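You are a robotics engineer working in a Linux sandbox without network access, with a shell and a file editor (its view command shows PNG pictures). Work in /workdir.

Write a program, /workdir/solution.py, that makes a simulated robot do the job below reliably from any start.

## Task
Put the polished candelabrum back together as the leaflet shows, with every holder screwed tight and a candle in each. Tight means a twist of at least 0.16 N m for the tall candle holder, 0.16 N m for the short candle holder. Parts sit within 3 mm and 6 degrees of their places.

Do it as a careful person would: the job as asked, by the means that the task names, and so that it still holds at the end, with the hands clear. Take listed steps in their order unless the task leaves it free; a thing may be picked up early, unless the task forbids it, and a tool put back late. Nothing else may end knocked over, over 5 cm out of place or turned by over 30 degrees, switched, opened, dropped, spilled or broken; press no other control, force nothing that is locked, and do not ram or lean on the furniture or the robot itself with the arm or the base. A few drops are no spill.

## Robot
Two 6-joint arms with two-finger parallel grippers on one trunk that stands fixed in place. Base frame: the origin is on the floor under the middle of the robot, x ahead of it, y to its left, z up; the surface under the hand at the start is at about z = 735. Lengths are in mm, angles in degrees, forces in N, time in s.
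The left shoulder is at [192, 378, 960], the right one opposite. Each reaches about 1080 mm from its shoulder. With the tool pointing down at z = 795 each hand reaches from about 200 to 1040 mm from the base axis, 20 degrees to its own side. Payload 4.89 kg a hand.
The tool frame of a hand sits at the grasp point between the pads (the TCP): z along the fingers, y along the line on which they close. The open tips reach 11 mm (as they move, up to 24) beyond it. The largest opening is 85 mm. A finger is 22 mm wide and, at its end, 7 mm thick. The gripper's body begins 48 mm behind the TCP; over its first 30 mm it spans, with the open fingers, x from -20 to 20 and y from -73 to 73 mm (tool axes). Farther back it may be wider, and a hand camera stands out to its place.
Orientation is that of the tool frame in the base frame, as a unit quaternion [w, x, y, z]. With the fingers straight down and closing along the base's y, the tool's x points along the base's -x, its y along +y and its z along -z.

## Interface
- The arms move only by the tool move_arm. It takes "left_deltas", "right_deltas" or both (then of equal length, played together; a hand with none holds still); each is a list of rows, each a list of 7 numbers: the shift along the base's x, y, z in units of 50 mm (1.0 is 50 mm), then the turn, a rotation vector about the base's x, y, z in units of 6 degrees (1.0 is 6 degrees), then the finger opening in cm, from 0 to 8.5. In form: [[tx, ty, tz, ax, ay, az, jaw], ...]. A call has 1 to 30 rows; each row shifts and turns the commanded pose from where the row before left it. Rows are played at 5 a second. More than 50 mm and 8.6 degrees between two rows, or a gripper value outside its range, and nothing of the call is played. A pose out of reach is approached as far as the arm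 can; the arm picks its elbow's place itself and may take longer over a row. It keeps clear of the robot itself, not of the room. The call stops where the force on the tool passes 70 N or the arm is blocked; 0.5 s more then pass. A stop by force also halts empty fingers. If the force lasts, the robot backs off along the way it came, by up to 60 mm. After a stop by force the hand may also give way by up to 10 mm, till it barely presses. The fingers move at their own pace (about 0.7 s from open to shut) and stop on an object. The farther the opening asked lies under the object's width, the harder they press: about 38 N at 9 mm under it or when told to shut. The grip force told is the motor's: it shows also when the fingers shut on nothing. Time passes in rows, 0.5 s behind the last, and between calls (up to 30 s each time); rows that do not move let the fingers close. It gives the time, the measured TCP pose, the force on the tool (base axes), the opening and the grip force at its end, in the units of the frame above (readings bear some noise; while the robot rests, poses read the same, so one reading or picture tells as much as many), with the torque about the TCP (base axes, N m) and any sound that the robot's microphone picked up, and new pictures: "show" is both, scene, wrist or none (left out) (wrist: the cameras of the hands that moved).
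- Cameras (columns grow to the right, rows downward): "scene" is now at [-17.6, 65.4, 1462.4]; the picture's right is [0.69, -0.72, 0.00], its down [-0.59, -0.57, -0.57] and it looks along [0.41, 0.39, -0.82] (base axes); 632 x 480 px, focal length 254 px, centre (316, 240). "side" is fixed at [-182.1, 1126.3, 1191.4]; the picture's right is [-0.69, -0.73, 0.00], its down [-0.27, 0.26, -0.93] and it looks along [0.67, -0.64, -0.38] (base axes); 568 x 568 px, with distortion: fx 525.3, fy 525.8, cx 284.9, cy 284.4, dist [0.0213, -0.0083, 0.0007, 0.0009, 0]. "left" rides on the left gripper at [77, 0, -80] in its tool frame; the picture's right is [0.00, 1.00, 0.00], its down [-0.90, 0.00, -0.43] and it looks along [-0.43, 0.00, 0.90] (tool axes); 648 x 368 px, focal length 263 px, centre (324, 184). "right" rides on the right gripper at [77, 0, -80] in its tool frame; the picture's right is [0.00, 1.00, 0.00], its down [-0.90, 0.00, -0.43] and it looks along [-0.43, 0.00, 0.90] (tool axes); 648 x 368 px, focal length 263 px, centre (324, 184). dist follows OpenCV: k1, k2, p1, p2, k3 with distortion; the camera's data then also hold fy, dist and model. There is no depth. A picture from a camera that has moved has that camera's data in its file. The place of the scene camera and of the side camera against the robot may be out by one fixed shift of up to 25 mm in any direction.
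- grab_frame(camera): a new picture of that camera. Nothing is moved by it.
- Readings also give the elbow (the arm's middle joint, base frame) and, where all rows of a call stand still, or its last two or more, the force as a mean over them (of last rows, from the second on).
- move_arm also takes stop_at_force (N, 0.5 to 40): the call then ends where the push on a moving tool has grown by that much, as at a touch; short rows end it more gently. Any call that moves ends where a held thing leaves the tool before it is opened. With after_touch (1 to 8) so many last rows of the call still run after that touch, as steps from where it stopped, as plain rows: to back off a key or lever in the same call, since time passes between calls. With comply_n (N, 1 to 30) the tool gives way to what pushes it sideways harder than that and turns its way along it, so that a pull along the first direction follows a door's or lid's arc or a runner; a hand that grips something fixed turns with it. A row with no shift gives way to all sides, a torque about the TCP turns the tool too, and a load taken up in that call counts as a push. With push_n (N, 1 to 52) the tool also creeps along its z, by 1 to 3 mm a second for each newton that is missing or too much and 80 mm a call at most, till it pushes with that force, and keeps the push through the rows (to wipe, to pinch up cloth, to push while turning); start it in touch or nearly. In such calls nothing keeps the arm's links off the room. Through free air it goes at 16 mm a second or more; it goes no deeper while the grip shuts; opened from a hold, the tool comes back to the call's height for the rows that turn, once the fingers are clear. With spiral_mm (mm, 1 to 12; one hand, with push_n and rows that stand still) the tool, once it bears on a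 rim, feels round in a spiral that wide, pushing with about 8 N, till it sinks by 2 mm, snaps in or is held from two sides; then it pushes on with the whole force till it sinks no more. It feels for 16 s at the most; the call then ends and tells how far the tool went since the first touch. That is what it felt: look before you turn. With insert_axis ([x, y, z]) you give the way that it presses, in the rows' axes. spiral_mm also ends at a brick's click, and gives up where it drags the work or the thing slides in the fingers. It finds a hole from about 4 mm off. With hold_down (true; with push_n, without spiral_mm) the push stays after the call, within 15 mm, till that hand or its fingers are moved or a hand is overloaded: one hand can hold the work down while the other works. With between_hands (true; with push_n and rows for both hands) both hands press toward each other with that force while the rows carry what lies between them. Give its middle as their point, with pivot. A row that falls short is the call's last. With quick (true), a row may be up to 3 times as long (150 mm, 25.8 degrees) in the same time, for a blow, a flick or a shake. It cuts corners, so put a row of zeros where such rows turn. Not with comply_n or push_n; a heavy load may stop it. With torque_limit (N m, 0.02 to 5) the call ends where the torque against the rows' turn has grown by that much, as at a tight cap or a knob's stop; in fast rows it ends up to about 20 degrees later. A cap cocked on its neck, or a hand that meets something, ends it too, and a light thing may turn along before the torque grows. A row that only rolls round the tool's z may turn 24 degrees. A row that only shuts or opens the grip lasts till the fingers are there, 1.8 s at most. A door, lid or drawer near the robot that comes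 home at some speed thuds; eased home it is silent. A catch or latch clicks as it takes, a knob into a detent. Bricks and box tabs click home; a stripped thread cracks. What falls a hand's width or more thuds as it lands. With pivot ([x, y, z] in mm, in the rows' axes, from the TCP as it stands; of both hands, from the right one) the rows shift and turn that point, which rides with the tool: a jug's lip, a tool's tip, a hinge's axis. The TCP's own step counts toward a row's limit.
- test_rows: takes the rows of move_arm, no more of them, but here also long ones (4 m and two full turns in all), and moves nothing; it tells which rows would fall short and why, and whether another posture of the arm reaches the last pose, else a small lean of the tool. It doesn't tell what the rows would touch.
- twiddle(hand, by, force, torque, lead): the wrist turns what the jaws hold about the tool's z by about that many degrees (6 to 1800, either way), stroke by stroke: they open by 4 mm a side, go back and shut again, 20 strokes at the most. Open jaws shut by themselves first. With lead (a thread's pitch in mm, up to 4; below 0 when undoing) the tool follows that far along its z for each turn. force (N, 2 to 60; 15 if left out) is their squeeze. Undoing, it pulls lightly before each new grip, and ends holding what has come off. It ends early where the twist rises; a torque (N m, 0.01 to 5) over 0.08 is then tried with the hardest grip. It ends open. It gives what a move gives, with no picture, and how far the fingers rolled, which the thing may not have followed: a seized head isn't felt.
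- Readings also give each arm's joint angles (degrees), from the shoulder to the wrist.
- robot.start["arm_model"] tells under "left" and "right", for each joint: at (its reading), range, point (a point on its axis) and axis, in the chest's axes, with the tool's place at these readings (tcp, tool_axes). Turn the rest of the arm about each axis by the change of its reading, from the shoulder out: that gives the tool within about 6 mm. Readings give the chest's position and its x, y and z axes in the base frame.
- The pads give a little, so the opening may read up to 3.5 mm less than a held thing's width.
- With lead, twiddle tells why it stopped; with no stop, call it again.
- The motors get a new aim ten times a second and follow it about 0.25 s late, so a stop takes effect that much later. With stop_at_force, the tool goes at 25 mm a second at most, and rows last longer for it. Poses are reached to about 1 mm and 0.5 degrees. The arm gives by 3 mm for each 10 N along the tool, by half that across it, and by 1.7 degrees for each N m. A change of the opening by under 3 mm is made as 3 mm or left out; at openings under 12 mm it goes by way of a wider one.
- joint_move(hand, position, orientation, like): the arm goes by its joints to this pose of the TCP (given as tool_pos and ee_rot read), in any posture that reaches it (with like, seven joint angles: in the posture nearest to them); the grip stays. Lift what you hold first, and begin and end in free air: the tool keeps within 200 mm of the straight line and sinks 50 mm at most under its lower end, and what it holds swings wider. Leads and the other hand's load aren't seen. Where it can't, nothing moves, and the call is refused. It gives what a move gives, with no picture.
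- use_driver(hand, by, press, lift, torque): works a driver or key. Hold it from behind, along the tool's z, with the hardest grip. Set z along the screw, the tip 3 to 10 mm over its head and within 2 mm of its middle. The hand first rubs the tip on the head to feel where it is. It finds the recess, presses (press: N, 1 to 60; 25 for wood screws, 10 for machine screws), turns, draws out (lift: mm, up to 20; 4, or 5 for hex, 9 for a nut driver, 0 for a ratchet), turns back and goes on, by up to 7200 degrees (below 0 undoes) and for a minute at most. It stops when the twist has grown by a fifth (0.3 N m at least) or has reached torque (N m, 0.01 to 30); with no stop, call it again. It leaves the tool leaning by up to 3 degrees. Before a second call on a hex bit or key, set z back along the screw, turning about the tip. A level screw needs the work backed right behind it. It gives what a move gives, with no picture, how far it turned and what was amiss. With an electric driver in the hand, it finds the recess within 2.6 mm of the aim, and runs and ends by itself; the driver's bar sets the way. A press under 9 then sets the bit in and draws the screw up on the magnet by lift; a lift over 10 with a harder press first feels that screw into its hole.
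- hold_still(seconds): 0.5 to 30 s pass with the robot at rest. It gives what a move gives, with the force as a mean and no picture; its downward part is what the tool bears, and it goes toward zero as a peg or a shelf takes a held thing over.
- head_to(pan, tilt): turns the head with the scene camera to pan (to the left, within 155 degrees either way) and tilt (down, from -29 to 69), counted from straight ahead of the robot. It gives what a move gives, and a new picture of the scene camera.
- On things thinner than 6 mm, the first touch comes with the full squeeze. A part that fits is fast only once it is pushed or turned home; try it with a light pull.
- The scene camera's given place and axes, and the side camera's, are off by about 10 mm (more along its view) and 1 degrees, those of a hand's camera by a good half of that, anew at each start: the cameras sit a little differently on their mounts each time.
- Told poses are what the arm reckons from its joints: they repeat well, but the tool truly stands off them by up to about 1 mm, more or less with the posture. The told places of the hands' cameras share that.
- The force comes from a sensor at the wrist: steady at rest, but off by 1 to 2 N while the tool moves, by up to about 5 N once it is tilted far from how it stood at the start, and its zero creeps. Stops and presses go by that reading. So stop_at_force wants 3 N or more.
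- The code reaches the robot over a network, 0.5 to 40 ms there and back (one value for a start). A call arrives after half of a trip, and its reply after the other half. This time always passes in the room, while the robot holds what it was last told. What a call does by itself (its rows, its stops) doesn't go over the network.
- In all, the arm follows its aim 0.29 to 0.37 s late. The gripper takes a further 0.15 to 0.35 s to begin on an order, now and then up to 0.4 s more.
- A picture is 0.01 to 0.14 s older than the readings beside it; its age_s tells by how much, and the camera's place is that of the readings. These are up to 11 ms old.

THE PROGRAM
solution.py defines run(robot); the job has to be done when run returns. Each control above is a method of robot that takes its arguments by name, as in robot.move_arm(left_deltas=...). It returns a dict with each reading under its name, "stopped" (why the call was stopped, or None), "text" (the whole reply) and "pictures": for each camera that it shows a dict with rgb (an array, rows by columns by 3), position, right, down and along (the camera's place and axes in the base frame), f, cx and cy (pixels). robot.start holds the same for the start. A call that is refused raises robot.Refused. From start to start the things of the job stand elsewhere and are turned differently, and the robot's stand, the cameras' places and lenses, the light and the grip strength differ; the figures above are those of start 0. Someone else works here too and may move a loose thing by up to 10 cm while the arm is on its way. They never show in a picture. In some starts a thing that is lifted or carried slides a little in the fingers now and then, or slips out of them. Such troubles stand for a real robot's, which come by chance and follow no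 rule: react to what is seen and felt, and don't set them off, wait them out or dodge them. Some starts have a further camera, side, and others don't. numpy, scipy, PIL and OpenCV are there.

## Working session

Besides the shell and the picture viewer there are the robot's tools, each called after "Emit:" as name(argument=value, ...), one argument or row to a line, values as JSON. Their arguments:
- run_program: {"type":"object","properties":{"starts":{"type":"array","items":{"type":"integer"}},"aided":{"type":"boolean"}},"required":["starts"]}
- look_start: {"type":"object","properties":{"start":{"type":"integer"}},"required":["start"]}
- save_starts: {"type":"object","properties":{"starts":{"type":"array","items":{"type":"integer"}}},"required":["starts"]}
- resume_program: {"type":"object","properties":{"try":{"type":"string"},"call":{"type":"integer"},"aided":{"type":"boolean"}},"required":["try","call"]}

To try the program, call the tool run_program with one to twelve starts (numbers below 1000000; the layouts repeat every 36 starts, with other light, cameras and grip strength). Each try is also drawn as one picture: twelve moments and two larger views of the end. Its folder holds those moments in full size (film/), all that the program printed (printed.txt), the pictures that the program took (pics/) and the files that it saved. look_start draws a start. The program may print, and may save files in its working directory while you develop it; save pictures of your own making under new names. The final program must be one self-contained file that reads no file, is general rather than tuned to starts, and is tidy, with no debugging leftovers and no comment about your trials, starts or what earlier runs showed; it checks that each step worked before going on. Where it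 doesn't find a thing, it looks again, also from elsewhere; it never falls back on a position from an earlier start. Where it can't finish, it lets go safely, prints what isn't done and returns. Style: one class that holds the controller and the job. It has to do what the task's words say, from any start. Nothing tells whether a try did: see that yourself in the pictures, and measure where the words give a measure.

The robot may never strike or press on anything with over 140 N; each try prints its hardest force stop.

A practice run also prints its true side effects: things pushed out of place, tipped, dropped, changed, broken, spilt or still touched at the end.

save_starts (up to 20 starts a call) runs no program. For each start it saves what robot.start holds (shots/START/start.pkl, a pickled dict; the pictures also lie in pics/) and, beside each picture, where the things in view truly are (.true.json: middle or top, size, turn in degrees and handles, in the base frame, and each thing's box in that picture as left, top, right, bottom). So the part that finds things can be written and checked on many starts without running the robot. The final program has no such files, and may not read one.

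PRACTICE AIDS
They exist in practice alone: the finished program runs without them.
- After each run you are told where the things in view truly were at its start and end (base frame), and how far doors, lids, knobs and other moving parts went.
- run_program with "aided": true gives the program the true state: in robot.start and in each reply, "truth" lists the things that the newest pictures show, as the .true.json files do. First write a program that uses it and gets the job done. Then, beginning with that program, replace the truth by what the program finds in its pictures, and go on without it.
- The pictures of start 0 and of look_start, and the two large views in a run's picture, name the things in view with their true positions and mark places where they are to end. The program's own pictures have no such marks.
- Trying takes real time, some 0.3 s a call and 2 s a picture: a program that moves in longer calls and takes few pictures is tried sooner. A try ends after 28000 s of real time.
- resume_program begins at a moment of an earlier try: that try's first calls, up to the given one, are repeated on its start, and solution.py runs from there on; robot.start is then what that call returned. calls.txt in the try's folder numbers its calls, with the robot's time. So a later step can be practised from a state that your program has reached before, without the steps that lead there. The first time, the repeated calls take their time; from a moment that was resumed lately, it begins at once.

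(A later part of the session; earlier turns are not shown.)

```bash
cd /workdir; cat runs/037_start1095/log.txt | head -120; ls runs/037_start1095; wc -l src/*
```

```text
[0 #1 p0] scene mat [687. -30.   0.] -45.0 0.44
[8 #4 p1] scene mat [687. -30.   0.] -45.0 0.44
[24 #14 p6] mount [ 0.1   0.67 -1.33 -0.59  0.09 -0.16] pairs 9 n 377 res 0.11
[46 #25 p11] mount [  0.38   0.29 -10.01   0.44  -0.09  -0.27] pairs 10 n 308 res 0.14
[75 #40 p18] mount [-0.33  0.78 -1.15 -0.58  0.17 -0.24] pairs 16 n 575 res 0.15
[75 #40 p18] mount [ -0.35   0.1  -10.25   0.41   0.03  -0.32] pairs 26 n 893 res 0.18
[91 #45 p20] stock missing [] base [-25   1 814] t0 8378 | candle [  99 -101  793] t0 541 | candle [ 100 -160  793] t0 487 | candle [ 100 -220  793] t0 467 | candle [ 100 -340  793] t0 365 | candle [ 100 -280  793] t0 351 | pan [-115 -186  758] t0 1997 | pan [ -31 -186  758] t0 1943 | pan [ -31 -271  758] t0 1718 | pan [-116 -271  758] t0 1708 | branch [ 59 274 767] t0 2252 | short  [-116  264  762] t0 946 | short  [ 68 -31 758] t87 600 | column [ 307 -113  754] t81 588 | collar [ 229 -227  745] t0 536 | short  [-145  191  758] t85 496 | short  [-143  364  758] t85 487 | tall h [-191   46  749] t82 344
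[91 #45 p20] ===== column None
[123 #50 p22] inspect column [ 337. -124.  754.] t 81 y 165 d [ 12.9 -28.7   0. ] g 1302 527 m 0.98 no truth
[128 #51 p22] TROUBLE there is no way to the column
    persist>fit>choose>shift>pick
[128 #51 p22] ===== column None
[140 #55 p24] inspect column [ 365. -112.  754.] t 81 y 174 d [ 28.7 -11.    0. ] g 1210 360 m 0.99 no truth
[151 #58 p25]   still column 1.0 1.0
[151 #58 p25] exact column [ 365. -112.  754.] t 81 y 174 d [0. 0. 0.] g 1210 360 m 0.99 no truth
[155 #61 p25] pick column right [219. -60.] bite 8.5 open 79.45297274582012 cost 127 w 51.2 0.0 [-0.1 -0.6 -0.8]
[170 #68 p27] inspect column [ 384. -105.  754.] t 81 y 156 d [18.1 -9.3  0. ] g 1224 343 m 1.0 no truth
[173 #69 p27] TROUBLE there is no way to the column
    persist>fit>choose>shift>pick
[173 #69 p27] ===== column None
[181 #73 p29] inspect column [ 391. -112.  754.] t 81 y 174 d [ 0.  -9.6  0. ] g 1172 540 m 0.99 no truth
[201 #76 p30]   still column 1.0 1.0
[201 #76 p30] exact column [ 391. -112.  754.] t 81 y 174 d [0. 0. 0.] g 1172 540 m 0.99 no truth
[206 #79 p30] pick column right [219. -60.] bite 8.5 open 79.45297274582012 cost 67 w 51.2 0.0 [-0.2 -0.3  0.2]
[222 #86 p32] inspect column [ 390. -112.  754.] t 81 y 174 d [-0.3  0.3  0. ] g 1219 535 m 0.99 no truth
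[238 #89 p33]   still column 0.96 0.99
[238 #89 p33] exact column [ 390. -112.  754.] t 81 y 174 d [0. 0. 0.] g 1219 535 m 0.99 no truth
[243 #92 p33] pick column right [399.  45.] bite 8.5 open 79.45297274582012 cost 85 w 51.2 0.0 [ 0.1 -0.2 -0.3]
[253 #98 p35] inspect column [ 391. -112.  754.] t 81 y 174 d [ 0.4 -0.2  0. ] g 1212 537 m 0.99 no truth
[271 #101 p36]   still column 1.0 1.0
[271 #101 p36] exact column [ 391. -112.  754.] t 81 y 174 d [0. 0. 0.] g 1212 537 m 0.99 no truth
[276 #104 p36] pick column right [219. -60.] bite 8.5 open 79.45297274582012 cost 217 w 51.2 0.1 [-0.4 -0.4 -0.3]
[292 #111 p38] inspect column [ 390. -113.  754.] t 81 y 174 d [-0.9  0.2  0. ] g 1221 530 m 0.99 no truth
[309 #114 p39]   still column 0.97 0.99
[309 #114 p39] exact column [ 390. -113.  754.] t 81 y 174 d [0. 0. 0.] g 1221 530 m 0.99 no truth
[314 #117 p39] pick column right [399.  45.] bite 8.5 open 79.45297274582012 cost 233 w 51.2 0.2 [ 0.6 -0.2 -0.5]
[324 #123 p41] inspect column [ 391. -112.  754.] t 81 y 174 d [ 1.  -0.3  0. ] g 1214 548 m 0.99 no truth
[337 #126 p42]   still column 1.0 1.0
[337 #126 p42] exact column [ 391. -112.  754.] t 81 y 174 d [0. 0. 0.] g 1214 548 m 0.99 no truth
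[342 #129 p42] pick column right [219. -60.] bite 8.5 open 79.45297274582012 cost 367 w 51.2 0.0 [ 0.1 -0.6 -0. ]
[358 #136 p44] inspect column [ 391. -112.  754.] t 81 y 174 d [-0.3 -0.2  0. ] g 1217 550 m 0.99 no truth
[375 #139 p45]   still column 0.94 0.98
[375 #139 p45] exact column [ 391. -112.  754.] t 81 y 174 d [0. 0. 0.] g 1217 550 m 0.99 no truth
[380 #142 p45] pick column right [399.  45.] bite 8.5 open 79.45297274582012 cost 383 w 51.2 0.1 [ 0.2 -0.6  0.3]
[389 #148 p47] inspect column [ 391. -112.  754.] t 81 y 175 d [0.  0.5 0. ] g 1211 531 m 0.99 no truth
[398 #151 p48]   still column 1.0 1.0
[398 #151 p48] exact column [ 391. -112.  754.] t 81 y 175 d [0. 0. 0.] g 1211 531 m 0.99 no truth
[404 #154 p48] pick column right [220. -60.] bite 8.5 open 79.45297274582012 cost 517 w 51.2 0.1 [0.2 0.3 0.4]
[420 #161 p50] inspect column [ 390. -113.  754.] t 81 y 174 d [-0.5 -0.3  0. ] g 1219 535 m 0.99 no truth
[436 #164 p51]   still column 0.97 0.99
[436 #164 p51] exact column [ 390. -113.  754.] t 81 y 174 d [0. 0. 0.] g 1219 535 m 0.99 no truth
[441 #167 p51] pick column right [399.  45.] bite 8.5 open 79.45297274582012 cost 531 w 51.2 0.1 [ 0.2 -0.5 -0.2]
[444 #169 p51] TROUBLE no column could be found and stood up
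    persist>fit>choose
[444 #169 p51] ===== column None
[450 #173 p53] inspect column [ 390. -112.  754.] t 81 y 174 d [-0.2  1.   0. ] g 1210 536 m 0.99 no truth
[470 #176 p54]   still column 1.0 1.0
[470 #176 p54] exact column [ 390. -112.  754.] t 81 y 174 d [0. 0. 0.] g 1210 536 m 0.99 no truth
[475 #179 p54] pick column right [219. -53.] bite 12.0 open 79.45297274582012 cost 681 w 51.2 0.5 [ 0.2 -0.1  0.9]
[492 #186 p56] inspect column [ 392. -111.  754.] t 81 y 174 d [ 2.4 -1.4  0. ] g 1208 540 m 0.99 no truth
[504 #189 p57]   still column 0.97 0.99
[504 #189 p57] exact column [ 392. -111.  754.] t 81 y 174 d [0. 0. 0.] g 1208 540 m 0.99 no truth
[509 #192 p57] pick column right [399.  45.] bite 8.5 open 79.45297274582012 cost 688 w 51.2 0.1 [-0.1 -1.  -0.1]
[518 #198 p59] inspect column [ 393. -112.  754.] t 81 y 174 d [ 0.5 -0.7  0. ] g 1213 543 m 0.99 no truth
[536 #201 p60]   still column 1.0 1.0
[536 #201 p60] exact column [ 393. -112.  754.] t 81 y 174 d [0. 0. 0.] g 1213 543 m 0.99 no truth
[542 #204 p60] pick column right [219. -60.] bite 8.5 open 79.45297274582012 cost 818 w 51.2 0.0 [ 0.8 -0.4 -0.6]
[558 #211 p62] inspect column [ 393. -111.  754.] t 81 y 174 d [0.3 0.  0. ] g 1210 547 m 0.99 no truth
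[576 #214 p63]   still column 0.96 0.99
[576 #214 p63] exact column [ 393. -111.  754.] t 81 y 174 d [0. 0. 0.] g 1210 547 m 0.99 no truth
[581 #217 p63] pick column right [399.  45.] bite 6.0 open 79.45297274582012 cost 848 w 51.2 0.0 [-0.2 -0.1  0.1]
[590 #223 p65] inspect column [ 393. -111.  754.] t 81 y 174 d [-0.2  0.   0. ] g 1216 544 m 0.99 no truth
[604 #226 p66]   still column 1.0 1.0
[604 #226 p66] exact column [ 393. -111.  754.] t 81 y 174 d [0. 0. 0.] g 1216 544 m 0.99 no truth
[610 #229 p66] pick column right [219. -60.] bite 8.5 open 79.45297274582012 cost 967 w 51.2 0.1 [0.1 0.2 0.1]
[626 #236 p68] inspect column [ 394. -111.  754.] t 81 y 174 d [ 0.3 -0.3  0. ] g 1202 543 m 0.99 no truth
[639 #239 p69]   still column 0.95 0.98
[639 #239 p69] exact column [ 394. -111.  754.] t 81 y 174 d [0. 0. 0.] g 1202 543 m 0.99 no truth
[644 #242 p69] pick column right [399.  45.] bite 8.5 open 79.45297274582012 cost 987 w 51.2 0.1 [ 0.1 -0.   0.6]
[654 #248 p71] inspect column [ 393. -112.  754.] t 81 y 174 d [-0.6  0.   0. ] g 1211 547 m 0.99 no truth
[674 #251 p72]   still column 1.0 1.0
[674 #251 p72] exact column [ 393. -112.  754.] t 81 y 174 d [0. 0. 0.] g 1211 547 m 0.99 no truth
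[678 #254 p72] pick column right [219. -60.] bite 8.5 open 79.45297274582012 cost 1117 w 51.2 0.1 [ 0.2 -0.1  0.4]
[695 #261 p74] inspect column [ 393. -112.  754.] t 81 y 175 d [-0.3  0.4  0. ] g 1207 540 m 0.99 no truth
[708 #264 p75]   still column 0.95 0.98
[708 #264 p75] exact column [ 393. -112.  754.] t 81 y 175 d [0. 0. 0.] g 1207 540 m 0.99 no truth
[714 #267 p75] pick column right [400.  45.] bite 8.5 open 79.45297274582012 cost 1133 w 51.2 0.0 [-0.3  0.1  0.8]
[717 #269 p75] TROUBLE no column could be found and stood up
    persist>fit>choose
[717 #269 p75] ===== column None
[723 #273 p77] inspect column [ 393. -112.  754.] t 81 y 175 d [ 0.6 -0.5  0. ] g 1210 547 m 0.99 no truth
[738 #276 p78]   still column 1.0 1.0
[738 #276 p78] exact column [ 393. -112.  754.] t 81 y 175 d [0. 0. 0.] g 1210 547 m 0.99 no truth
[743 #279 p78] pick column right [220. -60.] bite 8.5 open 79.45297274582012 cost 1267 w 51.2 0.0 [-0.5 -0.1  0.3]
[760 #286 p80] inspect column [ 392. -111.  754.] t 81 y 175 d [-0.7  1.2  0. ] g 1208 520 m 0.99 no truth
[767 #289 p81]   still column 0.97 0.99
[767 #289 p81] exact column [ 392. -111.  754.] t 81 y 175 d [0. 0. 0.] g 1208 520 m 0.99 no truth
[772 #292 p81] pick column right [400.  45.] bite 8.5 open 79.45297274582013 cost 1283 w 51.2 0.0 [ 0.6 -0.3 -0.4]
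[781 #298 p83] inspect column [ 393. -111.  754.] t 81 y 175 d [ 1.  -0.2  0. ] g 1210 531 m 0.99 no truth
[791 #301 p84]   still column 1.0 1.0
[791 #301 p84] exact column [ 393. -111.  754.] t 81 y 175 d [0. 0. 0.] g 1210 531 m 0.99 no truth
[796 #304 p84] pick column right [220. -60.] bite 8.5 open 79.45297274582012 cost 1417 w 51.2 0.1 [ 0.2 -0.1 -0.2]
[812 #311 p86] inspect column [ 393. -111.  754.] t 81 y 175 d [-0.4 -0.2  0. ] g 1212 532 m 0.99 no truth
[820 #314 p87]   still column 0.97 0.99
[820 #314 p87] exact column [ 393. -111.  754.] t 81 y 175 d [0. 0. 0.] g 1212 532 m 0.99 no truth
[826 #317 p87] pick column right [400.  45.] bite 8.5 open 79.45297274582012 cost 1435 w 51.2 0.0 [ 0.   0.6 -0.5]
[836 #323 p89] inspect column [ 392. -111.  754.] t 81 y 175 d [-0.2  0.3  0. ] g 1206 534 m 0.99 no truth
[845 #326 p90]   still column 1.0 1.0
[845 #326 p90] exact column [ 392. -111.  754.] t 81 y 175 d [0. 0. 0.] g 1206 534 m 0.99 no truth
[850 #329 p90] pick column right [220. -60.] bite 8.5 open 79.45297274582012 cost 1567 w 51.2 0.1 [ 0.4  0.5 -0.3]
[866 #336 p92] inspect column [ 393. -111.  754.] t 81 y 174 d [ 0.4 -0.4  0. ] g 1209 535 m 0.99 no truth
[878 #339 p93]   still column 0.97 0.99
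[878 #339 p93] exact column [ 393. -111.  754.] t 81 y 174 d [0. 0. 0.] g 1209 535 m 0.99 no truth
[883 #342 p93] pick column right [399.  45.] bite 8.5 open 79.45297274582012 cost 1588 w 51.2 0.0 [-0.3 -0.6 -0.7]
[892 #348 p95] inspect column [ 393. -111.  754.] t 81 y 174 d [-0.2  0.   0. ] g 1210 541 m 0.99 no truth
[906 #351 p96]   still column 1.0 1.0
[906 #351 p96] exact column [ 393. -111.  754.] t 81 y 174 d [0. 0. 0.] g 1210 541 m 0.99 no truth
[911 #354 p96] pick column right [219. -60.] bite 8.5 open 79.45297274582012 cost 1718 w 51.2 0.1 [ 0.4 -0.1 -0.2]
[927 #361 p98] inspect column [ 393. -111.  754.] t 81 y 174 d [ 0.3 -0.2  0. ] g 1211 536 m 0.99 no truth
[939 #364 p99]   still column 0.95 0.98
calls.txt
film
film.png
log.txt
pics
printed.txt
solution.py
state169.pkl
state269.pkl
state369.pkl
state469.pkl
state51.pkl
state69.pkl
survey.pkl
   104 src/00_head.py
   429 src/10_motion.py
   320 src/20_see.py
   377 src/30_parts.py
   358 src/40_handle.py
   283 src/50_job.py
  1871 total
```

```bash
cd /workdir; cat src/00_head.py src/10_motion.py
```

```text
"""Reassembles the candelabrum: column, collar, branch, tall holder, pans, short holders, candles.

Units are mm, degrees and N, in the robot's base frame. A hand pose is (x, y, z, yaw, tilt):
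the jaws always close along a level line, and a positive tilt lowers the camera's side.
"""
import contextlib
import functools
import itertools
from types import SimpleNamespace

import cv2
import numpy as np
from scipy.optimize import least_squares
from scipy.sparse.csgraph import dijkstra
from scipy.spatial.transform import Rotation

HANDS = ("left", "right")
UP = np.array([0.0, 0.0, 1.0])

# The hand camera in the tool frame: its place, and its right, down and along as columns.
CAMERA_AT = np.array([77.0, 0.0, -80.0])
CAMERA_AXES = np.array([[0.0, -0.9026, -0.4305], [1.0, 0.0, 0.0], [0.0, -0.4305, 0.9026]])

# The table and the felt mat on it. Mat axes: x away from the robot, y to the left.
TABLE_Z = 735.0
TABLE_FRONT = -200.0
MAT_Z = 743.0
MAT_HALF = np.array([160.0, 400.0])
LEAFLET_HALF = np.array([10.0, 227.0, 160.0])
LEAFLET_LEAN = 30.0
RACK_MARGIN = np.array([20.0, 20.0, 20.0])
PEG_HEIGHT = 10.0
SETTLING = 25.0

# Each kind of part, in heights above its own foot: how many there are; the tilts at which it can
# rest on a table; the sharp rims on its top and its outline, as (radius, height); the cylinders
# that enclose it, as (radius, bottom, top); and where it is gripped, as (width, height).
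CUP = [(14.5, -22), (14.5, -3), (15.8, -2.8), (15.8, 0), (11.6, 0), (11.2, -18), (0, -18)]
KINDS = {
    "base": SimpleNamespace(
        count=1, tilts=(0,), rims=[], grip=None,
        outline=[(53, 6), (50, 10), (36, 17), (24, 24), (15, 30), (5, 30), (5, 126), (2.5, 130), (2.5, 141), (0, 141)],
        body=[(50, 6, 14), (38, 14, 22), (24, 22, 30), (5.5, 30, 130), (2.5, 130, 141)]),
    "branch": SimpleNamespace(
        count=1, tilts=(0,), rims=[(13.8, 41)], grip=(28.0, 43.0),
        outline=[(5, 16), (14, 16), (14, 41), (5, 41)], body=[(14, 16, 41)]),
    "pan": SimpleNamespace(
        count=4, tilts=(0, 180), rims=[(24.9, 10)], grip=(49.7, 9.0),
        outline=[(3.5, 0), (11, 0), (20, 4), (25, 9), (25, 10), (23.5, 10), (19, 5), (11, 1.5), (3.5, 1.5)],
        body=[(25, 0, 10)]),
    "column": SimpleNamespace(
        count=1, tilts=(0, 81, 180), rims=[(13.1, 58), (6.2, 58)], grip=(40.0, 41.0),
        outline=[(6.2, 0), (14.5, 0), (14.5, 1), (12.5, 7), (17.5, 25), (21, 40), (21, 45), (13.1, 58), (6.2, 58)],
        body=[(16, 0, 20), (21, 20, 49), (18, 49, 54), (15.5, 54, 56), (13.5, 56, 58)]),
    "tall holder": SimpleNamespace(
        count=1, tilts=(0, 82, 180), rims=[(15.9, 52), (11.6, 52)], grip=(30.5, 41.0),
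        outline=[(2.5, 0), (10, 0), (10, 2.5), (7.3, 4.5), (7.3, 22)] + [(r, 52 + z) for r, z in CUP],
        body=[(10, 0, 25), (16, 25, 52)]),
    "short holder": SimpleNamespace(
        count=4, tilts=(0, 87, 180), rims=[(15.9, 38), (11.6, 38)], grip=(30.5, 27.0),
        outline=[(2.5, 0), (10.5, 0), (10.5, 2.5), (7.3, 7)] + [(r, 38 + z) for r, z in CUP],
        body=[(11, 0, 11), (16, 11, 38)]),
    "collar": SimpleNamespace(
        count=1, tilts=(0, 90), rims=[(12.7, 20), (6.2, 20)], grip=(34.3, 10.0),
        outline=[(6.2, 0), (12.7, 0), (15.5, 4), (17.3, 10), (15.5, 16), (12.7, 19.2), (12.7, 20), (6.2, 20)],
        body=[(17.3, 0, 16), (15, 16, 18), (13, 18, 20)]),
    "candle": SimpleNamespace(
        count=5, tilts=(0, 90), rims=[], grip=(20.9, 58.0),
        outline=[(0, 0), (10.5, 0), (10.5, 86), (7, 95), (0, 100)], body=[(10.5, 0, 100)]),
}
SMALL_KINDS = ["column", "tall holder", "short holder", "collar"]
BASE_HALF = 57.5
ARM_CURVE = [(13, 23.5), (28, 26), (40, 23), (55, 12), (68, 4), (78, 2.5), (88, 6), (93, 15), (93, 22)]
ARM_END = [(4.5, 21), (11.3, 34), (11.3, 35.5), (2.6, 35.5), (2.6, 47.5), (0, 47.5)]
ARM_BODY = [((13, 25), (38, 25), 6), ((38, 25), (70, 2), 6.5), ((68, 4), (95, 6), 7.5),
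            ((93, 8), (93, 35.5), 11.3), ((93, 35.5), (93, 48), 2.6)]
ARM_REACH = 93.0
DISC = (11.3, 35.5)

# The places of the leaflet, in its order: the kind of part, the arm (None for the middle), the
# height of the part's foot there, and the height of the rod, stud or cup that it has to pass first.
PLACES = [SimpleNamespace(kind=kind, arm=arm, z=MAT_Z + z, entry=MAT_Z + entry) for kind, arms, z, entry in (
    ("column", [None], 30.0, 141.0), ("collar", [None], 88.0, 141.0), ("branch", [None], 92.0, 141.0),
    ("tall holder", [None], 132.0, 141.0), ("pan", range(4), 128.0, 140.0), ("short holder", range(4), 131.0, 140.0),
    ("candle", range(4), 147.0, 169.0), ("candle", [None], 162.0, 184.0)) for arm in arms]
THREAD = 4.0
TIGHT = 0.16

# Handling: the hand's tilts for standing and for lying parts, how far the finger tips may reach past
# the gripping place, and the ways that the hand goes around a grip.
TILTS = (0.0, 15.0, -15.0, 30.0, -30.0, 45.0, -45.0)
LYING_TILTS = (0.0, 15.0, -15.0, 30.0, -30.0, 38.0, 45.0, -45.0, -53.0, -60.0)
BITES = {12.0: 0.0, 8.5: 8.0, 6.0: 25.0, 3.5: 70.0}
SPARES = {18.0: 0.0, 9.0: 25.0}
ASKEW = (0.0, 90.0, 20.0, -20.0, 70.0, -70.0, 45.0, -45.0)
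FINGER_HALF = 11.0
SQUEEZE = 6.0
RELEASE = 14.0
BACK_OFF = 65.0
LIFT = 70.0
HOVER = 25.0
SEATED = 3.5
SPREAD = 175.0
ATTEMPTS = 6


class CandelabrumJob:
    def __init__(self, robot):
        self.robot = robot
        self.troubles = (RuntimeError, robot.Refused)
        self.reading = dict(robot.start)
        self.jaw = {hand: min(85.0, self.reading[f"{hand}_grip_width"]) for hand in HANDS}
        self.arms = {hand: self.measure_arm(hand) for hand in HANDS}
        self.mount = {hand: np.zeros(6) for hand in HANDS}
        self.cast = dict.fromkeys(HANDS + ("scene",), (0.0, 0.0))
        self.held = dict.fromkeys(HANDS)
        self.ordered = dict.fromkeys(HANDS)
        self.calibrated = []
        self.shapes = {kind: self.shape(kind) for kind in KINDS}
        self.mat = None
        self.leaflet = None
        self.rack = None
        self.pegs = []
        self.parts = []
        self.lost = False
        self.barren = []
        self.misgrips = []
        self.searches = 0
        self.slack = []

    # ------------------------------------------------------------------ geometry

    @staticmethod
    def wrap(angle):
        return (angle + 180.0) % 360.0 - 180.0

    @staticmethod
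    def heading(angle):
        return np.array([np.cos(np.radians(angle)), np.sin(np.radians(angle)), 0.0])

    @staticmethod
    def bearing(vector):
        return float(np.degrees(np.arctan2(vector[1], vector[0])))

    @staticmethod
    def spin(angle):
        return Rotation.from_euler("z", angle, degrees=True).as_matrix()

    @staticmethod
    def tool_axes(pose):
        """The tool's x, y and z as columns, for one pose or an array of them."""
        yaw, tilt = np.radians(pose[..., 3]), np.radians(pose[..., 4])
        c, s, ct, st = np.cos(yaw), np.sin(yaw), np.cos(tilt), np.sin(tilt)
        columns = [(-c * ct, -s * ct, -st), (-s, c, 0 * c), (c * st, s * st, -ct)]
        return np.stack([np.stack(column, -1) for column in columns], -1)

    @staticmethod
    def axes_along(axis):
        """Some right-handed axes whose third is the given one."""
        side = np.cross(axis, UP if abs(axis[2]) < 0.9 else [0.0, -1.0, 0.0])
        side /= np.linalg.norm(side)
        return np.stack([side, np.cross(axis, side), axis], 1)

    def on_mat(self, x, y, z=MAT_Z):
        return self.mat.centre + self.spin(self.mat.yaw) @ [x, y, z]

    def in_mat_axes(self, points):
        return (points - self.mat.centre) @ self.spin(self.mat.yaw)

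    # ------------------------------------------------------------------ kinematics

    def measure_arm(self, hand):
        """Link lengths, bending senses and joint zeros, taken from the robot's arm model."""
        model = self.reading["arm_model"][hand]
        chest = np.array(self.reading["chest position"])
        point, axis = np.array(model["point"]) + chest, np.array(model["axis"])
        tcp, axes = np.array(model["tcp"]) + chest, np.array(model["tool_axes"]).T
        across = axis[1]
        wrist = point[5] + axis[5] * ((point[6] - point[5]) @ axis[5])
        upper, fore = np.cross(across, point[3] - point[1]), np.cross(across, point[4] - point[3])
        used = [0, 1, 3, 4, 5, 6]
        arm = SimpleNamespace(
            root=point[0], tool=np.linalg.norm(tcp - wrist), knuckle=(wrist - point[5]) @ axis[5],
            upper=np.linalg.norm(upper), fore=np.linalg.norm(fore),
            offsets=(np.array([point[1], point[4], wrist]) - point[0]) @ across,
            side=np.sign(np.cross(wrist - point[0], across)[2]),
            bend=np.sign(np.cross(upper, fore) @ across),
            flip=np.sign(np.cross(across, axes[:, 2]) @ axis[5]),
            senses=np.sign([axis[0][2], 1, axis[3] @ across, axis[4] @ across, 1, axis[6] @ axes[:, 2]]),
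            limits=np.array(model["range"])[used], zeros=np.zeros(6))
        arm.zeros = np.array(model["at"])[used] - self.posture(arm, tcp[None], axes[None]).joints[0]
        return arm

    def posture(self, arm, tcp, axes):
        """Joint angles and joint places that bring the tool to the given places and axes."""
        def angle(a, b, about):
            return np.degrees(np.arctan2((np.cross(a, b) * about).sum(-1), (a * b).sum(-1)))

        along = axes[:, :, 2]
        wrist = tcp - arm.tool * along
        out = wrist - arm.root
        lateral = arm.offsets[2] / np.maximum(np.hypot(out[:, 0], out[:, 1]), 1.0)
        swing = np.arctan2(out[:, 1], out[:, 0]) + arm.side * np.arccos(np.clip(lateral, -1, 1))
        across = np.stack([np.cos(swing), np.sin(swing), 0 * swing], 1)
        pitch = arm.flip * np.cross(across, along)
        pitch /= np.maximum(np.linalg.norm(pitch, axis=1, keepdims=True), 1e-9)
        span = out - arm.knuckle * pitch - arm.offsets[2] * across
        length = np.linalg.norm(span, axis=1, keepdims=True)
        share = (arm.upper ** 2 - arm.fore ** 2 + length ** 2) / (2 * length)
        rise = np.sqrt(np.maximum(arm.upper ** 2 - share ** 2, 0.0))
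        upper = (share * span - arm.bend * rise * np.cross(across, span)) / length
        fore = span - upper
        joints = arm.zeros + arm.senses * np.stack([
            np.degrees(swing), angle(UP, upper, across), angle(upper, fore, across),
            angle(fore, pitch, across), angle(across, along, pitch), angle(pitch, axes[:, :, 0], along)], 1)
        middle = arm.limits.mean(1)
        joints = middle + self.wrap(joints - middle)
        slack = np.minimum(joints - arm.limits[:, 0], arm.limits[:, 1] - joints)
        slack[:, 2] = np.minimum(slack[:, 2], 1.2 * (joints[:, 2] - 3.0))
        slack[:, 4] = np.minimum(joints[:, 4], 180.0 - joints[:, 4]) - 15.0
        slack[np.abs(lateral) > 0.8] = -1.0
        outer, inner = arm.offsets[0] * across, arm.offsets[1] * across
        chain = [arm.root + outer, arm.root + upper + outer, arm.root + upper + inner,
                 arm.root + span + inner, wrist - arm.knuckle * pitch, wrist]
        return SimpleNamespace(joints=joints, slack=slack, chain=np.stack(chain, 1))

    def posture_at(self, hand, poses):
        return self.posture(self.arms[hand], poses[:, :3], self.tool_axes(poses))

    # ------------------------------------------------------------------ clearance

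    @staticmethod
    def tip_reach(opening):
        """How far the finger tips stand beyond the TCP at this opening."""
        return np.sqrt(57.0 ** 2 - (opening / 2 - 5.5) ** 2) - 32.5

    def hand_balls(self, opening):
        """The hand as balls (x, y, z, radius) in the tool frame."""
        tip, half = self.tip_reach(opening), opening / 2
        balls = [(x, side * (half + y), tip - back, radius) for side in (-1, 1)
                 for xs, y, back, radius in (((-9, 0, 9), 2, 2, 2), ((-9, 0, 9), 5.5, 2, 2),
                                             ((-7, 7), 7, 11, 6.5), ((-7, 7), 7, 21, 6.5),
                                             ((-7, 7), 7, 31, 6.5), ((-8, 8), 10, 44, 10),
                                             ((-8, 8), 25, 48, 11)) for x in xs]
        balls += [(0, side * y, z, radius) for side in (-1, 1) for y, z, radius in (
            (min(half + 22, 60), -50, 21), (57, -78, 22), (18, -70, 24), (25, -95, 28))]
        balls += [(81, -10, -100, 21), (81, 10, -100, 21), (55, 0, -118, 14),
                  (-43, -18, -100, 22), (-43, 18, -100, 22)]
        balls += [(0, 0, z, 46) for z in (-125, -160, -200)]
        return np.array(balls, float)

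    @staticmethod
    def link_balls(chain):
        """The arm's links as balls along the chain of its joints."""
        balls = []
        for link, (count, radius) in enumerate(((6, 66), (2, 66), (7, 50), (3, 56), (3, 54))):
            share = np.linspace(0, 1, count)[None, :, None]
            centres = chain[:, link, None] * (1 - share) + chain[:, link + 1, None] * share
            balls.append(np.concatenate([centres, np.full(centres.shape[:2] + (1,), radius)], 2))
        return np.concatenate(balls, 1)

    def box(self, centre, yaw, half, lean=0.0):
        axes = self.spin(yaw) @ Rotation.from_euler("y", lean, degrees=True).as_matrix()
        return SimpleNamespace(centre=np.array(centre, float), axes=axes, half=np.array(half, float), round=False)

    def rod(self, start, end, radius):
        length = np.linalg.norm(end - start)
        return SimpleNamespace(centre=(start + end) / 2, axes=self.axes_along((end - start) / length),
                               half=np.array([radius, radius, length / 2]), round=True)

    @staticmethod
    def distance(solids, balls):
        """The gap between each ball and the solid nearest to it."""
        flat = balls.reshape(-1, 4)
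        gap = np.full(len(flat), 60.0)
        for solid in solids:
            reach = np.abs(solid.axes) @ solid.half + 60.0
            near = np.flatnonzero((np.abs(flat[:, :3] - solid.centre) < reach + flat[:, 3:]).all(1))
            local = np.abs((flat[near, :3] - solid.centre) @ solid.axes)
            if solid.round:
                local[:, 0], local[:, 1] = np.hypot(local[:, 0], local[:, 1]), -1e3
            local -= solid.half
            signed = np.linalg.norm(np.maximum(local, 0), axis=1) + np.minimum(local.max(1), 0)
            gap[near] = np.minimum(gap[near], signed - flat[near, 3])
        return gap.reshape(balls.shape[:-1])

    def enclosure(self, kind):
        """The solids that enclose a kind of part, in its own axes."""
        solids = [self.rod(low * UP, high * UP, radius) for radius, low, high in KINDS[kind].body]
        if kind == "base":
            solids.append(self.box(3.0 * UP, 0.0, (BASE_HALF, BASE_HALF, 3.0)))
        if kind == "branch":
            solids += [self.rod(r0 * out + z0 * UP, r1 * out + z1 * UP, radius)
                       for out in map(self.heading, (0, 90, 180, 270)) for (r0, z0), (r1, z1), radius in ARM_BODY]
        return solids

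    def part_solids(self, part):
        return [SimpleNamespace(centre=part.foot + part.axes @ solid.centre, axes=part.axes @ solid.axes,
                                half=solid.half, round=solid.round) for solid in self.shapes[part.kind].solids]

    def mat_solid(self, margin=0.0):
        return self.box(self.on_mat(0, 0, TABLE_Z), self.mat.yaw, (*MAT_HALF + margin, MAT_Z - TABLE_Z))

    def table_top(self):
        return [self.box(self.on_mat(100, 0, TABLE_Z - 35), self.mat.yaw, (310, 620, 35)), self.mat_solid(2.5)]

    def things(self, without=None):
        """All that stands on the table; before the survey, the room that it may take."""
        things = [self.leaflet or self.box(self.on_mat(330, 0, TABLE_Z + 130), self.mat.yaw, (20, 450, 160), LEAFLET_LEAN)]
        if not self.parts:
            things += [self.box(self.on_mat(0, 0, TABLE_Z), self.mat.yaw, (260, 450, 70)),
                       self.box(self.on_mat(0, -150, TABLE_Z), self.mat.yaw, (160, 250, 150))]
        things += self.pegs + ([self.rack] if self.rack else [])
        return things + [solid for part in self.parts if part is not without for solid in self.part_solids(part)]

    def arm_solids(self, hand, pose):
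        chain = self.posture_at(hand, pose[None]).chain[0]
        return [self.rod(a, b, 72) for a, b in zip(chain, chain[1:])] + [
            self.rod(chain[0] - 72 * UP, chain[0] + 72 * UP, 68), self.rod(chain[-1], pose[:3], 120)]

    def solids(self, hand):
        """All that a hand has to keep clear of on its way: table, things, the wall behind and the other arm."""
        wall, other = self.box(self.on_mat(530, 0), self.mat.yaw, (50, 1500, 900)), self.other(hand)
        return self.table_top() + self.things() + [wall] + self.arm_solids(other, self.pose(other))

    def load_balls(self, hand):
        grip = self.held[hand]
        return grip and np.column_stack([grip.hull, np.full(len(grip.hull), 2.0)])

    def own_body(self):
        """The robot's stand, head post and shoulders."""
        return [self.box((0, 0, 740), 0, (140, 570, 62)), self.box((-60, 0, 1170), 0, (90, 70, 370))] + [
            self.rod(arm.root - 160 * UP, arm.root + 70 * UP, 72) for arm in self.arms.values()]

    def clearance(self, hand, poses, opening, solids, load=None, slack=10.0, steady=0.0):
        """For each pose, the least gap between arm, hand or load and anything else; -99 out of reach.

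        The joints keep slack degrees from their ends. The shoulder, which can't stray, gets steady mm of credit.
        """
        posture = self.posture_at(hand, poses)
        reachable = posture.slack.min(1) > slack
        gaps = np.full(len(poses), -99.0)
        if not reachable.any():
            return gaps
        local = self.hand_balls(opening)
        local[:, 3] += np.where(local[:, 3] > 12, 4.0, 0.0)
        if load is not None:
            local = np.vstack([local, load])
        poses = poses[reachable]
        balls = np.repeat(local[None], len(poses), 0)
        balls[..., :3] = poses[:, None, :3] + local[:, :3] @ self.tool_axes(poses).transpose(0, 2, 1)
        links = self.link_balls(posture.chain[reachable])
        links[:, 0, 3] -= steady
        body = self.own_body()
        gaps[reachable] = np.min([
            self.distance(solids + body, balls).min(1), self.distance(solids, links).min(1),
            self.distance(body, links[:, -6:]).min(1),
            self.gap_to_upper_arm(posture.chain[reachable], balls)], 0)
        return gaps

    @staticmethod
    def gap_to_upper_arm(chain, balls):
        start, step = chain[:, None, 0], (chain[:, 1] - chain[:, 0])[:, None]
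        share = np.clip(((balls[..., :3] - start) * step).sum(-1) / (step * step).sum(-1), 0, 1)
        apart = np.linalg.norm(balls[..., :3] - start - share[..., None] * step, axis=-1)
        return (apart - balls[..., 3]).min(1) - 66.0

    # ------------------------------------------------------------------ moving

    @staticmethod
    def other(hand):
        return HANDS[1 - HANDS.index(hand)]

    def command(self, control, **arguments):
        reply = getattr(self.robot, control)(**arguments)
        self.reading.update(reply)
        return reply

    def measured_axes(self, hand):
        w, x, y, z = self.reading[f"{hand}_ee_rot"]
        return Rotation.from_quat([x, y, z, w]).as_matrix()

    def pose(self, hand):
        axes = self.measured_axes(hand)
        yaw = self.bearing(axes[:, 1]) - 90.0
        tilt = np.degrees(np.arctan2(axes[:, 2] @ self.heading(yaw), -axes[2, 2]))
        return np.array([*self.reading[f"{hand}_tool_pos"], self.wrap(yaw), tilt])

    @staticmethod
    def raised(pose, by):
        return pose + [0, 0, by, 0, 0]

    def within_reach(self, hand, pose, goal):
        """The goal, or the last pose on the straight way to it that the arm can still take."""
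        way = np.linspace(pose, goal, 20)
        return way[np.cumprod(self.posture_at(hand, way[1:]).slack.min(1) > 10.0).sum()]

    def polar(self, hand, poses):
        """Poses as an arm meets them: swing and distance from its shoulder, height, yaw against the swing, tilt."""
        arm = self.arms[hand]
        out = poses[:, :2] - arm.root[:2]
        swing = np.degrees(np.arctan2(out[:, 1], out[:, 0]))
        roll = -arm.senses[5] * self.posture_at(hand, poses).joints[:, 5]
        return np.column_stack([swing, np.hypot(*out.T), poses[:, 2], roll + self.wrap(poses[:, 3] - swing - roll), poses[:, 4]])

    def unpolar(self, hand, polar):
        swing, distance, z, yaw, tilt = polar.T
        x, y, _ = self.arms[hand].root
        return np.column_stack([x + distance * np.cos(np.radians(swing)), y + distance * np.sin(np.radians(swing)),
                                z, yaw + swing, tilt])

    @staticmethod
    def steps(a, b, step):
        """How many rows of at most step mm and 7.5 degrees lead from one polar pose to another."""
        swing, distance, z, yaw, tilt = np.moveaxis(b - a, -1, 0)
        arc = np.radians(swing) * np.maximum(a[..., 1], b[..., 1])
        return np.maximum(np.sqrt(arc ** 2 + distance ** 2 + z ** 2) / step, np.hypot(yaw + swing, tilt) / 7.5)

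    @staticmethod
    def between(a, b, steps):
        """The poses of a leg, without its start, in about so many steps; it begins and ends gently."""
        count = max(1, int(np.ceil(steps)))
        weights = np.array([0.4, 0.8] + [1.0] * (count - 2) + [0.8, 0.4] if count > 1 else [1.0])
        return a + np.cumsum(weights)[:, None] / weights.sum() * (b - a)

    def play(self, hand, poses, **options):
        """Moves the hand through the poses, a row each. True unless it was stopped."""
        start, ordered = self.pose(hand)[:3], self.ordered[hand]
        if ordered is not None and np.linalg.norm(ordered - start) < 1.5:
            start += 0.75 * (ordered - start)
        axes = np.concatenate([[self.measured_axes(hand)], self.tool_axes(poses)])
        turns = Rotation.from_matrix(axes[1:] @ axes[:-1].transpose(0, 2, 1)).as_rotvec(degrees=True)
        rows = np.column_stack([np.diff(np.vstack([start, poses[:, :3]]), axis=0) / 50.0, turns / 6.0,
                                np.full(len(turns), self.jaw[hand] / 10.0)])
        self.ordered[hand] = None
        for first in range(0, len(rows), 30):
            if self.command("move_arm", **{f"{hand}_deltas": rows[first:first + 30].tolist()}, **options)["stopped"]:
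                return False
        self.ordered[hand] = poses[-1, :3]
        return True

    def slide(self, hand, pose, step=20.0, **options):
        """Moves the hand straight to a pose nearby. True unless it was stopped."""
        start = self.pose(hand)
        way = np.array([*(pose - start)[:3], self.wrap(pose[3] - start[3]), pose[4] - start[4]])
        steps = max(np.linalg.norm(way[:3]) / step, np.linalg.norm(way[3:]) / 7.5)
        return self.play(hand, self.between(start, start + way, steps), **options)

    def set_jaw(self, hand, opening):
        self.jaw[hand] = float(np.clip(opening, 0.0, 85.0))
        self.command("move_arm", **{f"{hand}_deltas": [[0.0] * 6 + [self.jaw[hand] / 10.0]]})
        return self.reading[f"{hand}_grip_width"]

    def bear_down(self, hand, rows, turn=0.0, **options):
        """Rows in which the hand pushes down on the spot, turning by so much in all."""
        self.ordered[hand] = None
        row = [0.0] * 5 + [turn / rows / 6.0, self.jaw[hand] / 10.0]
        return self.command("move_arm", **{f"{hand}_deltas": [row] * rows}, **options)["stopped"]

    def stations(self, hand, ends):
        """Polar poses at which a route between two ends may turn: above and behind them, and scattered between."""
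        moves = [(0, inward, up, 0, 0) for up in (30, 70, 120, 190, 270) for inward in (0, -60)]
        random = np.random.default_rng(0)
        scattered = ends[0] + random.uniform(size=(120, 1)) * (ends[1] - ends[0]) + random.uniform(
            (-15, -130, 0, -50, -20), (15, 130, 260, 50, 20), (120, 5)) * random.uniform(0.3, 1.5, (120, 1))
        scattered[:, 4] *= random.uniform(size=120)
        if self.held[hand]:
            places = self.in_mat_axes(self.unpolar(hand, scattered)[:, :3])
            scattered = scattered[(np.abs(places[:, :2]) < MAT_HALF).all(1)]
        hubs = ends * [1, 0, 0, 1, 0] + [0.0, 540.0, 1130.0, 0.0, 0.0]
        return np.vstack([ends[0] + moves, ends[1] + moves, hubs, 0.7 * ends + 0.3 * hubs, 0.4 * ends + 0.6 * hubs, scattered])

    def route(self, hand, goal):
        """The poses of a short route to the goal that keeps the joints in range and clear of everything, or None."""
        def gaps(poses):
            return self.clearance(hand, poses, self.reading[f"{hand}_grip_width"], solids, self.load_balls(hand), 2.0, 14.0)

        def spare(poses):
            from_ends = end_gaps - 2.0 + 0.3 * np.linalg.norm(poses[:, None, :3] - ends[:, :3], axis=2)
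            return gaps(poses) - np.minimum(from_ends.min(1), 22.0)

        @functools.lru_cache(maxsize=None)
        def free(a, b):
            poses = self.unpolar(hand, np.linspace(nodes[a], nodes[b], int(self.steps(nodes[a], nodes[b], 15.0)) + 2))
            return np.abs(np.diff(self.posture_at(hand, poses).joints, axis=0)).max() < 25.0 and spare(poses[1:]).min() >= 0

        solids, ends = self.solids(hand), np.array([self.pose(hand), goal])
        end_gaps = np.maximum(gaps(ends), -5.0)
        nodes = self.polar(hand, ends)
        if end_gaps[1] < 0:
            return None
        stations = self.stations(hand, nodes)
        nodes = np.vstack([nodes, stations[spare(self.unpolar(hand, stations)) >= 0]])
        costs = self.steps(nodes[:, None], nodes, 45.0) + 3.0
        for _ in range(150):
            before = dijkstra(costs, indices=1, return_predecessors=True)[1]
            if before[0] < 0:
                break
            path = [0]
            while path[-1] != 1:
                path.append(before[path[-1]])
            blocked = next(((a, b) for a, b in zip(path, path[1:]) if not free(a, b)), None)
            if not blocked:
                step = 30.0 if self.held[hand] else 45.0
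                legs = [self.between(a, b, self.steps(a, b, step)) for a, b in zip(nodes[path], nodes[path[1:]])]
                return self.unpolar(hand, np.vstack([np.vstack([leg, leg[-1]]) for leg in legs])[:-1])
            costs[blocked] = costs[blocked[::-1]] = np.inf
            costs[list(blocked)] += 0.5
        return None

    def travel(self, hand, goal):
        """Brings the hand through free air to the goal. False, with nothing moved, if there is no way."""
        poses = self.route(hand, goal)
        if poses is None:
            return False
        if not self.play(hand, poses):
            raise RuntimeError(f"the {hand} hand was stopped on its way")
        if np.linalg.norm(self.pose(hand)[:3] - goal[:3]) > 6.0:
            raise RuntimeError(f"the {hand} hand fell short")
        return True

    def rest_pose(self, hand):
        """A pose high beside the robot, where this arm leaves the table to the other."""
        root, outward = self.arms[hand].root, 1.0 if hand == "left" else -1.0
        farthest = np.clip(outward * self.bearing(self.mat.centre - root) + 75.0, 20.0, 100.0)
        swings = outward * (farthest - np.arange(0.0, 61.0, 10.0))
        poses = self.unpolar(hand, np.array([(swing, 400.0, 1130.0, 0.0, 0.0) for swing in swings]))
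        return poses[np.minimum(self.clearance(hand, poses, 85.0, self.things()), 30.0).argmax()]

    def rest(self, hand):
        goal = self.rest_pose(hand)
        if np.linalg.norm(self.pose(hand)[:3] - goal[:3]) > 20.0 and not self.travel(hand, goal):
            raise RuntimeError(f"the {hand} hand has no clear way back")
```

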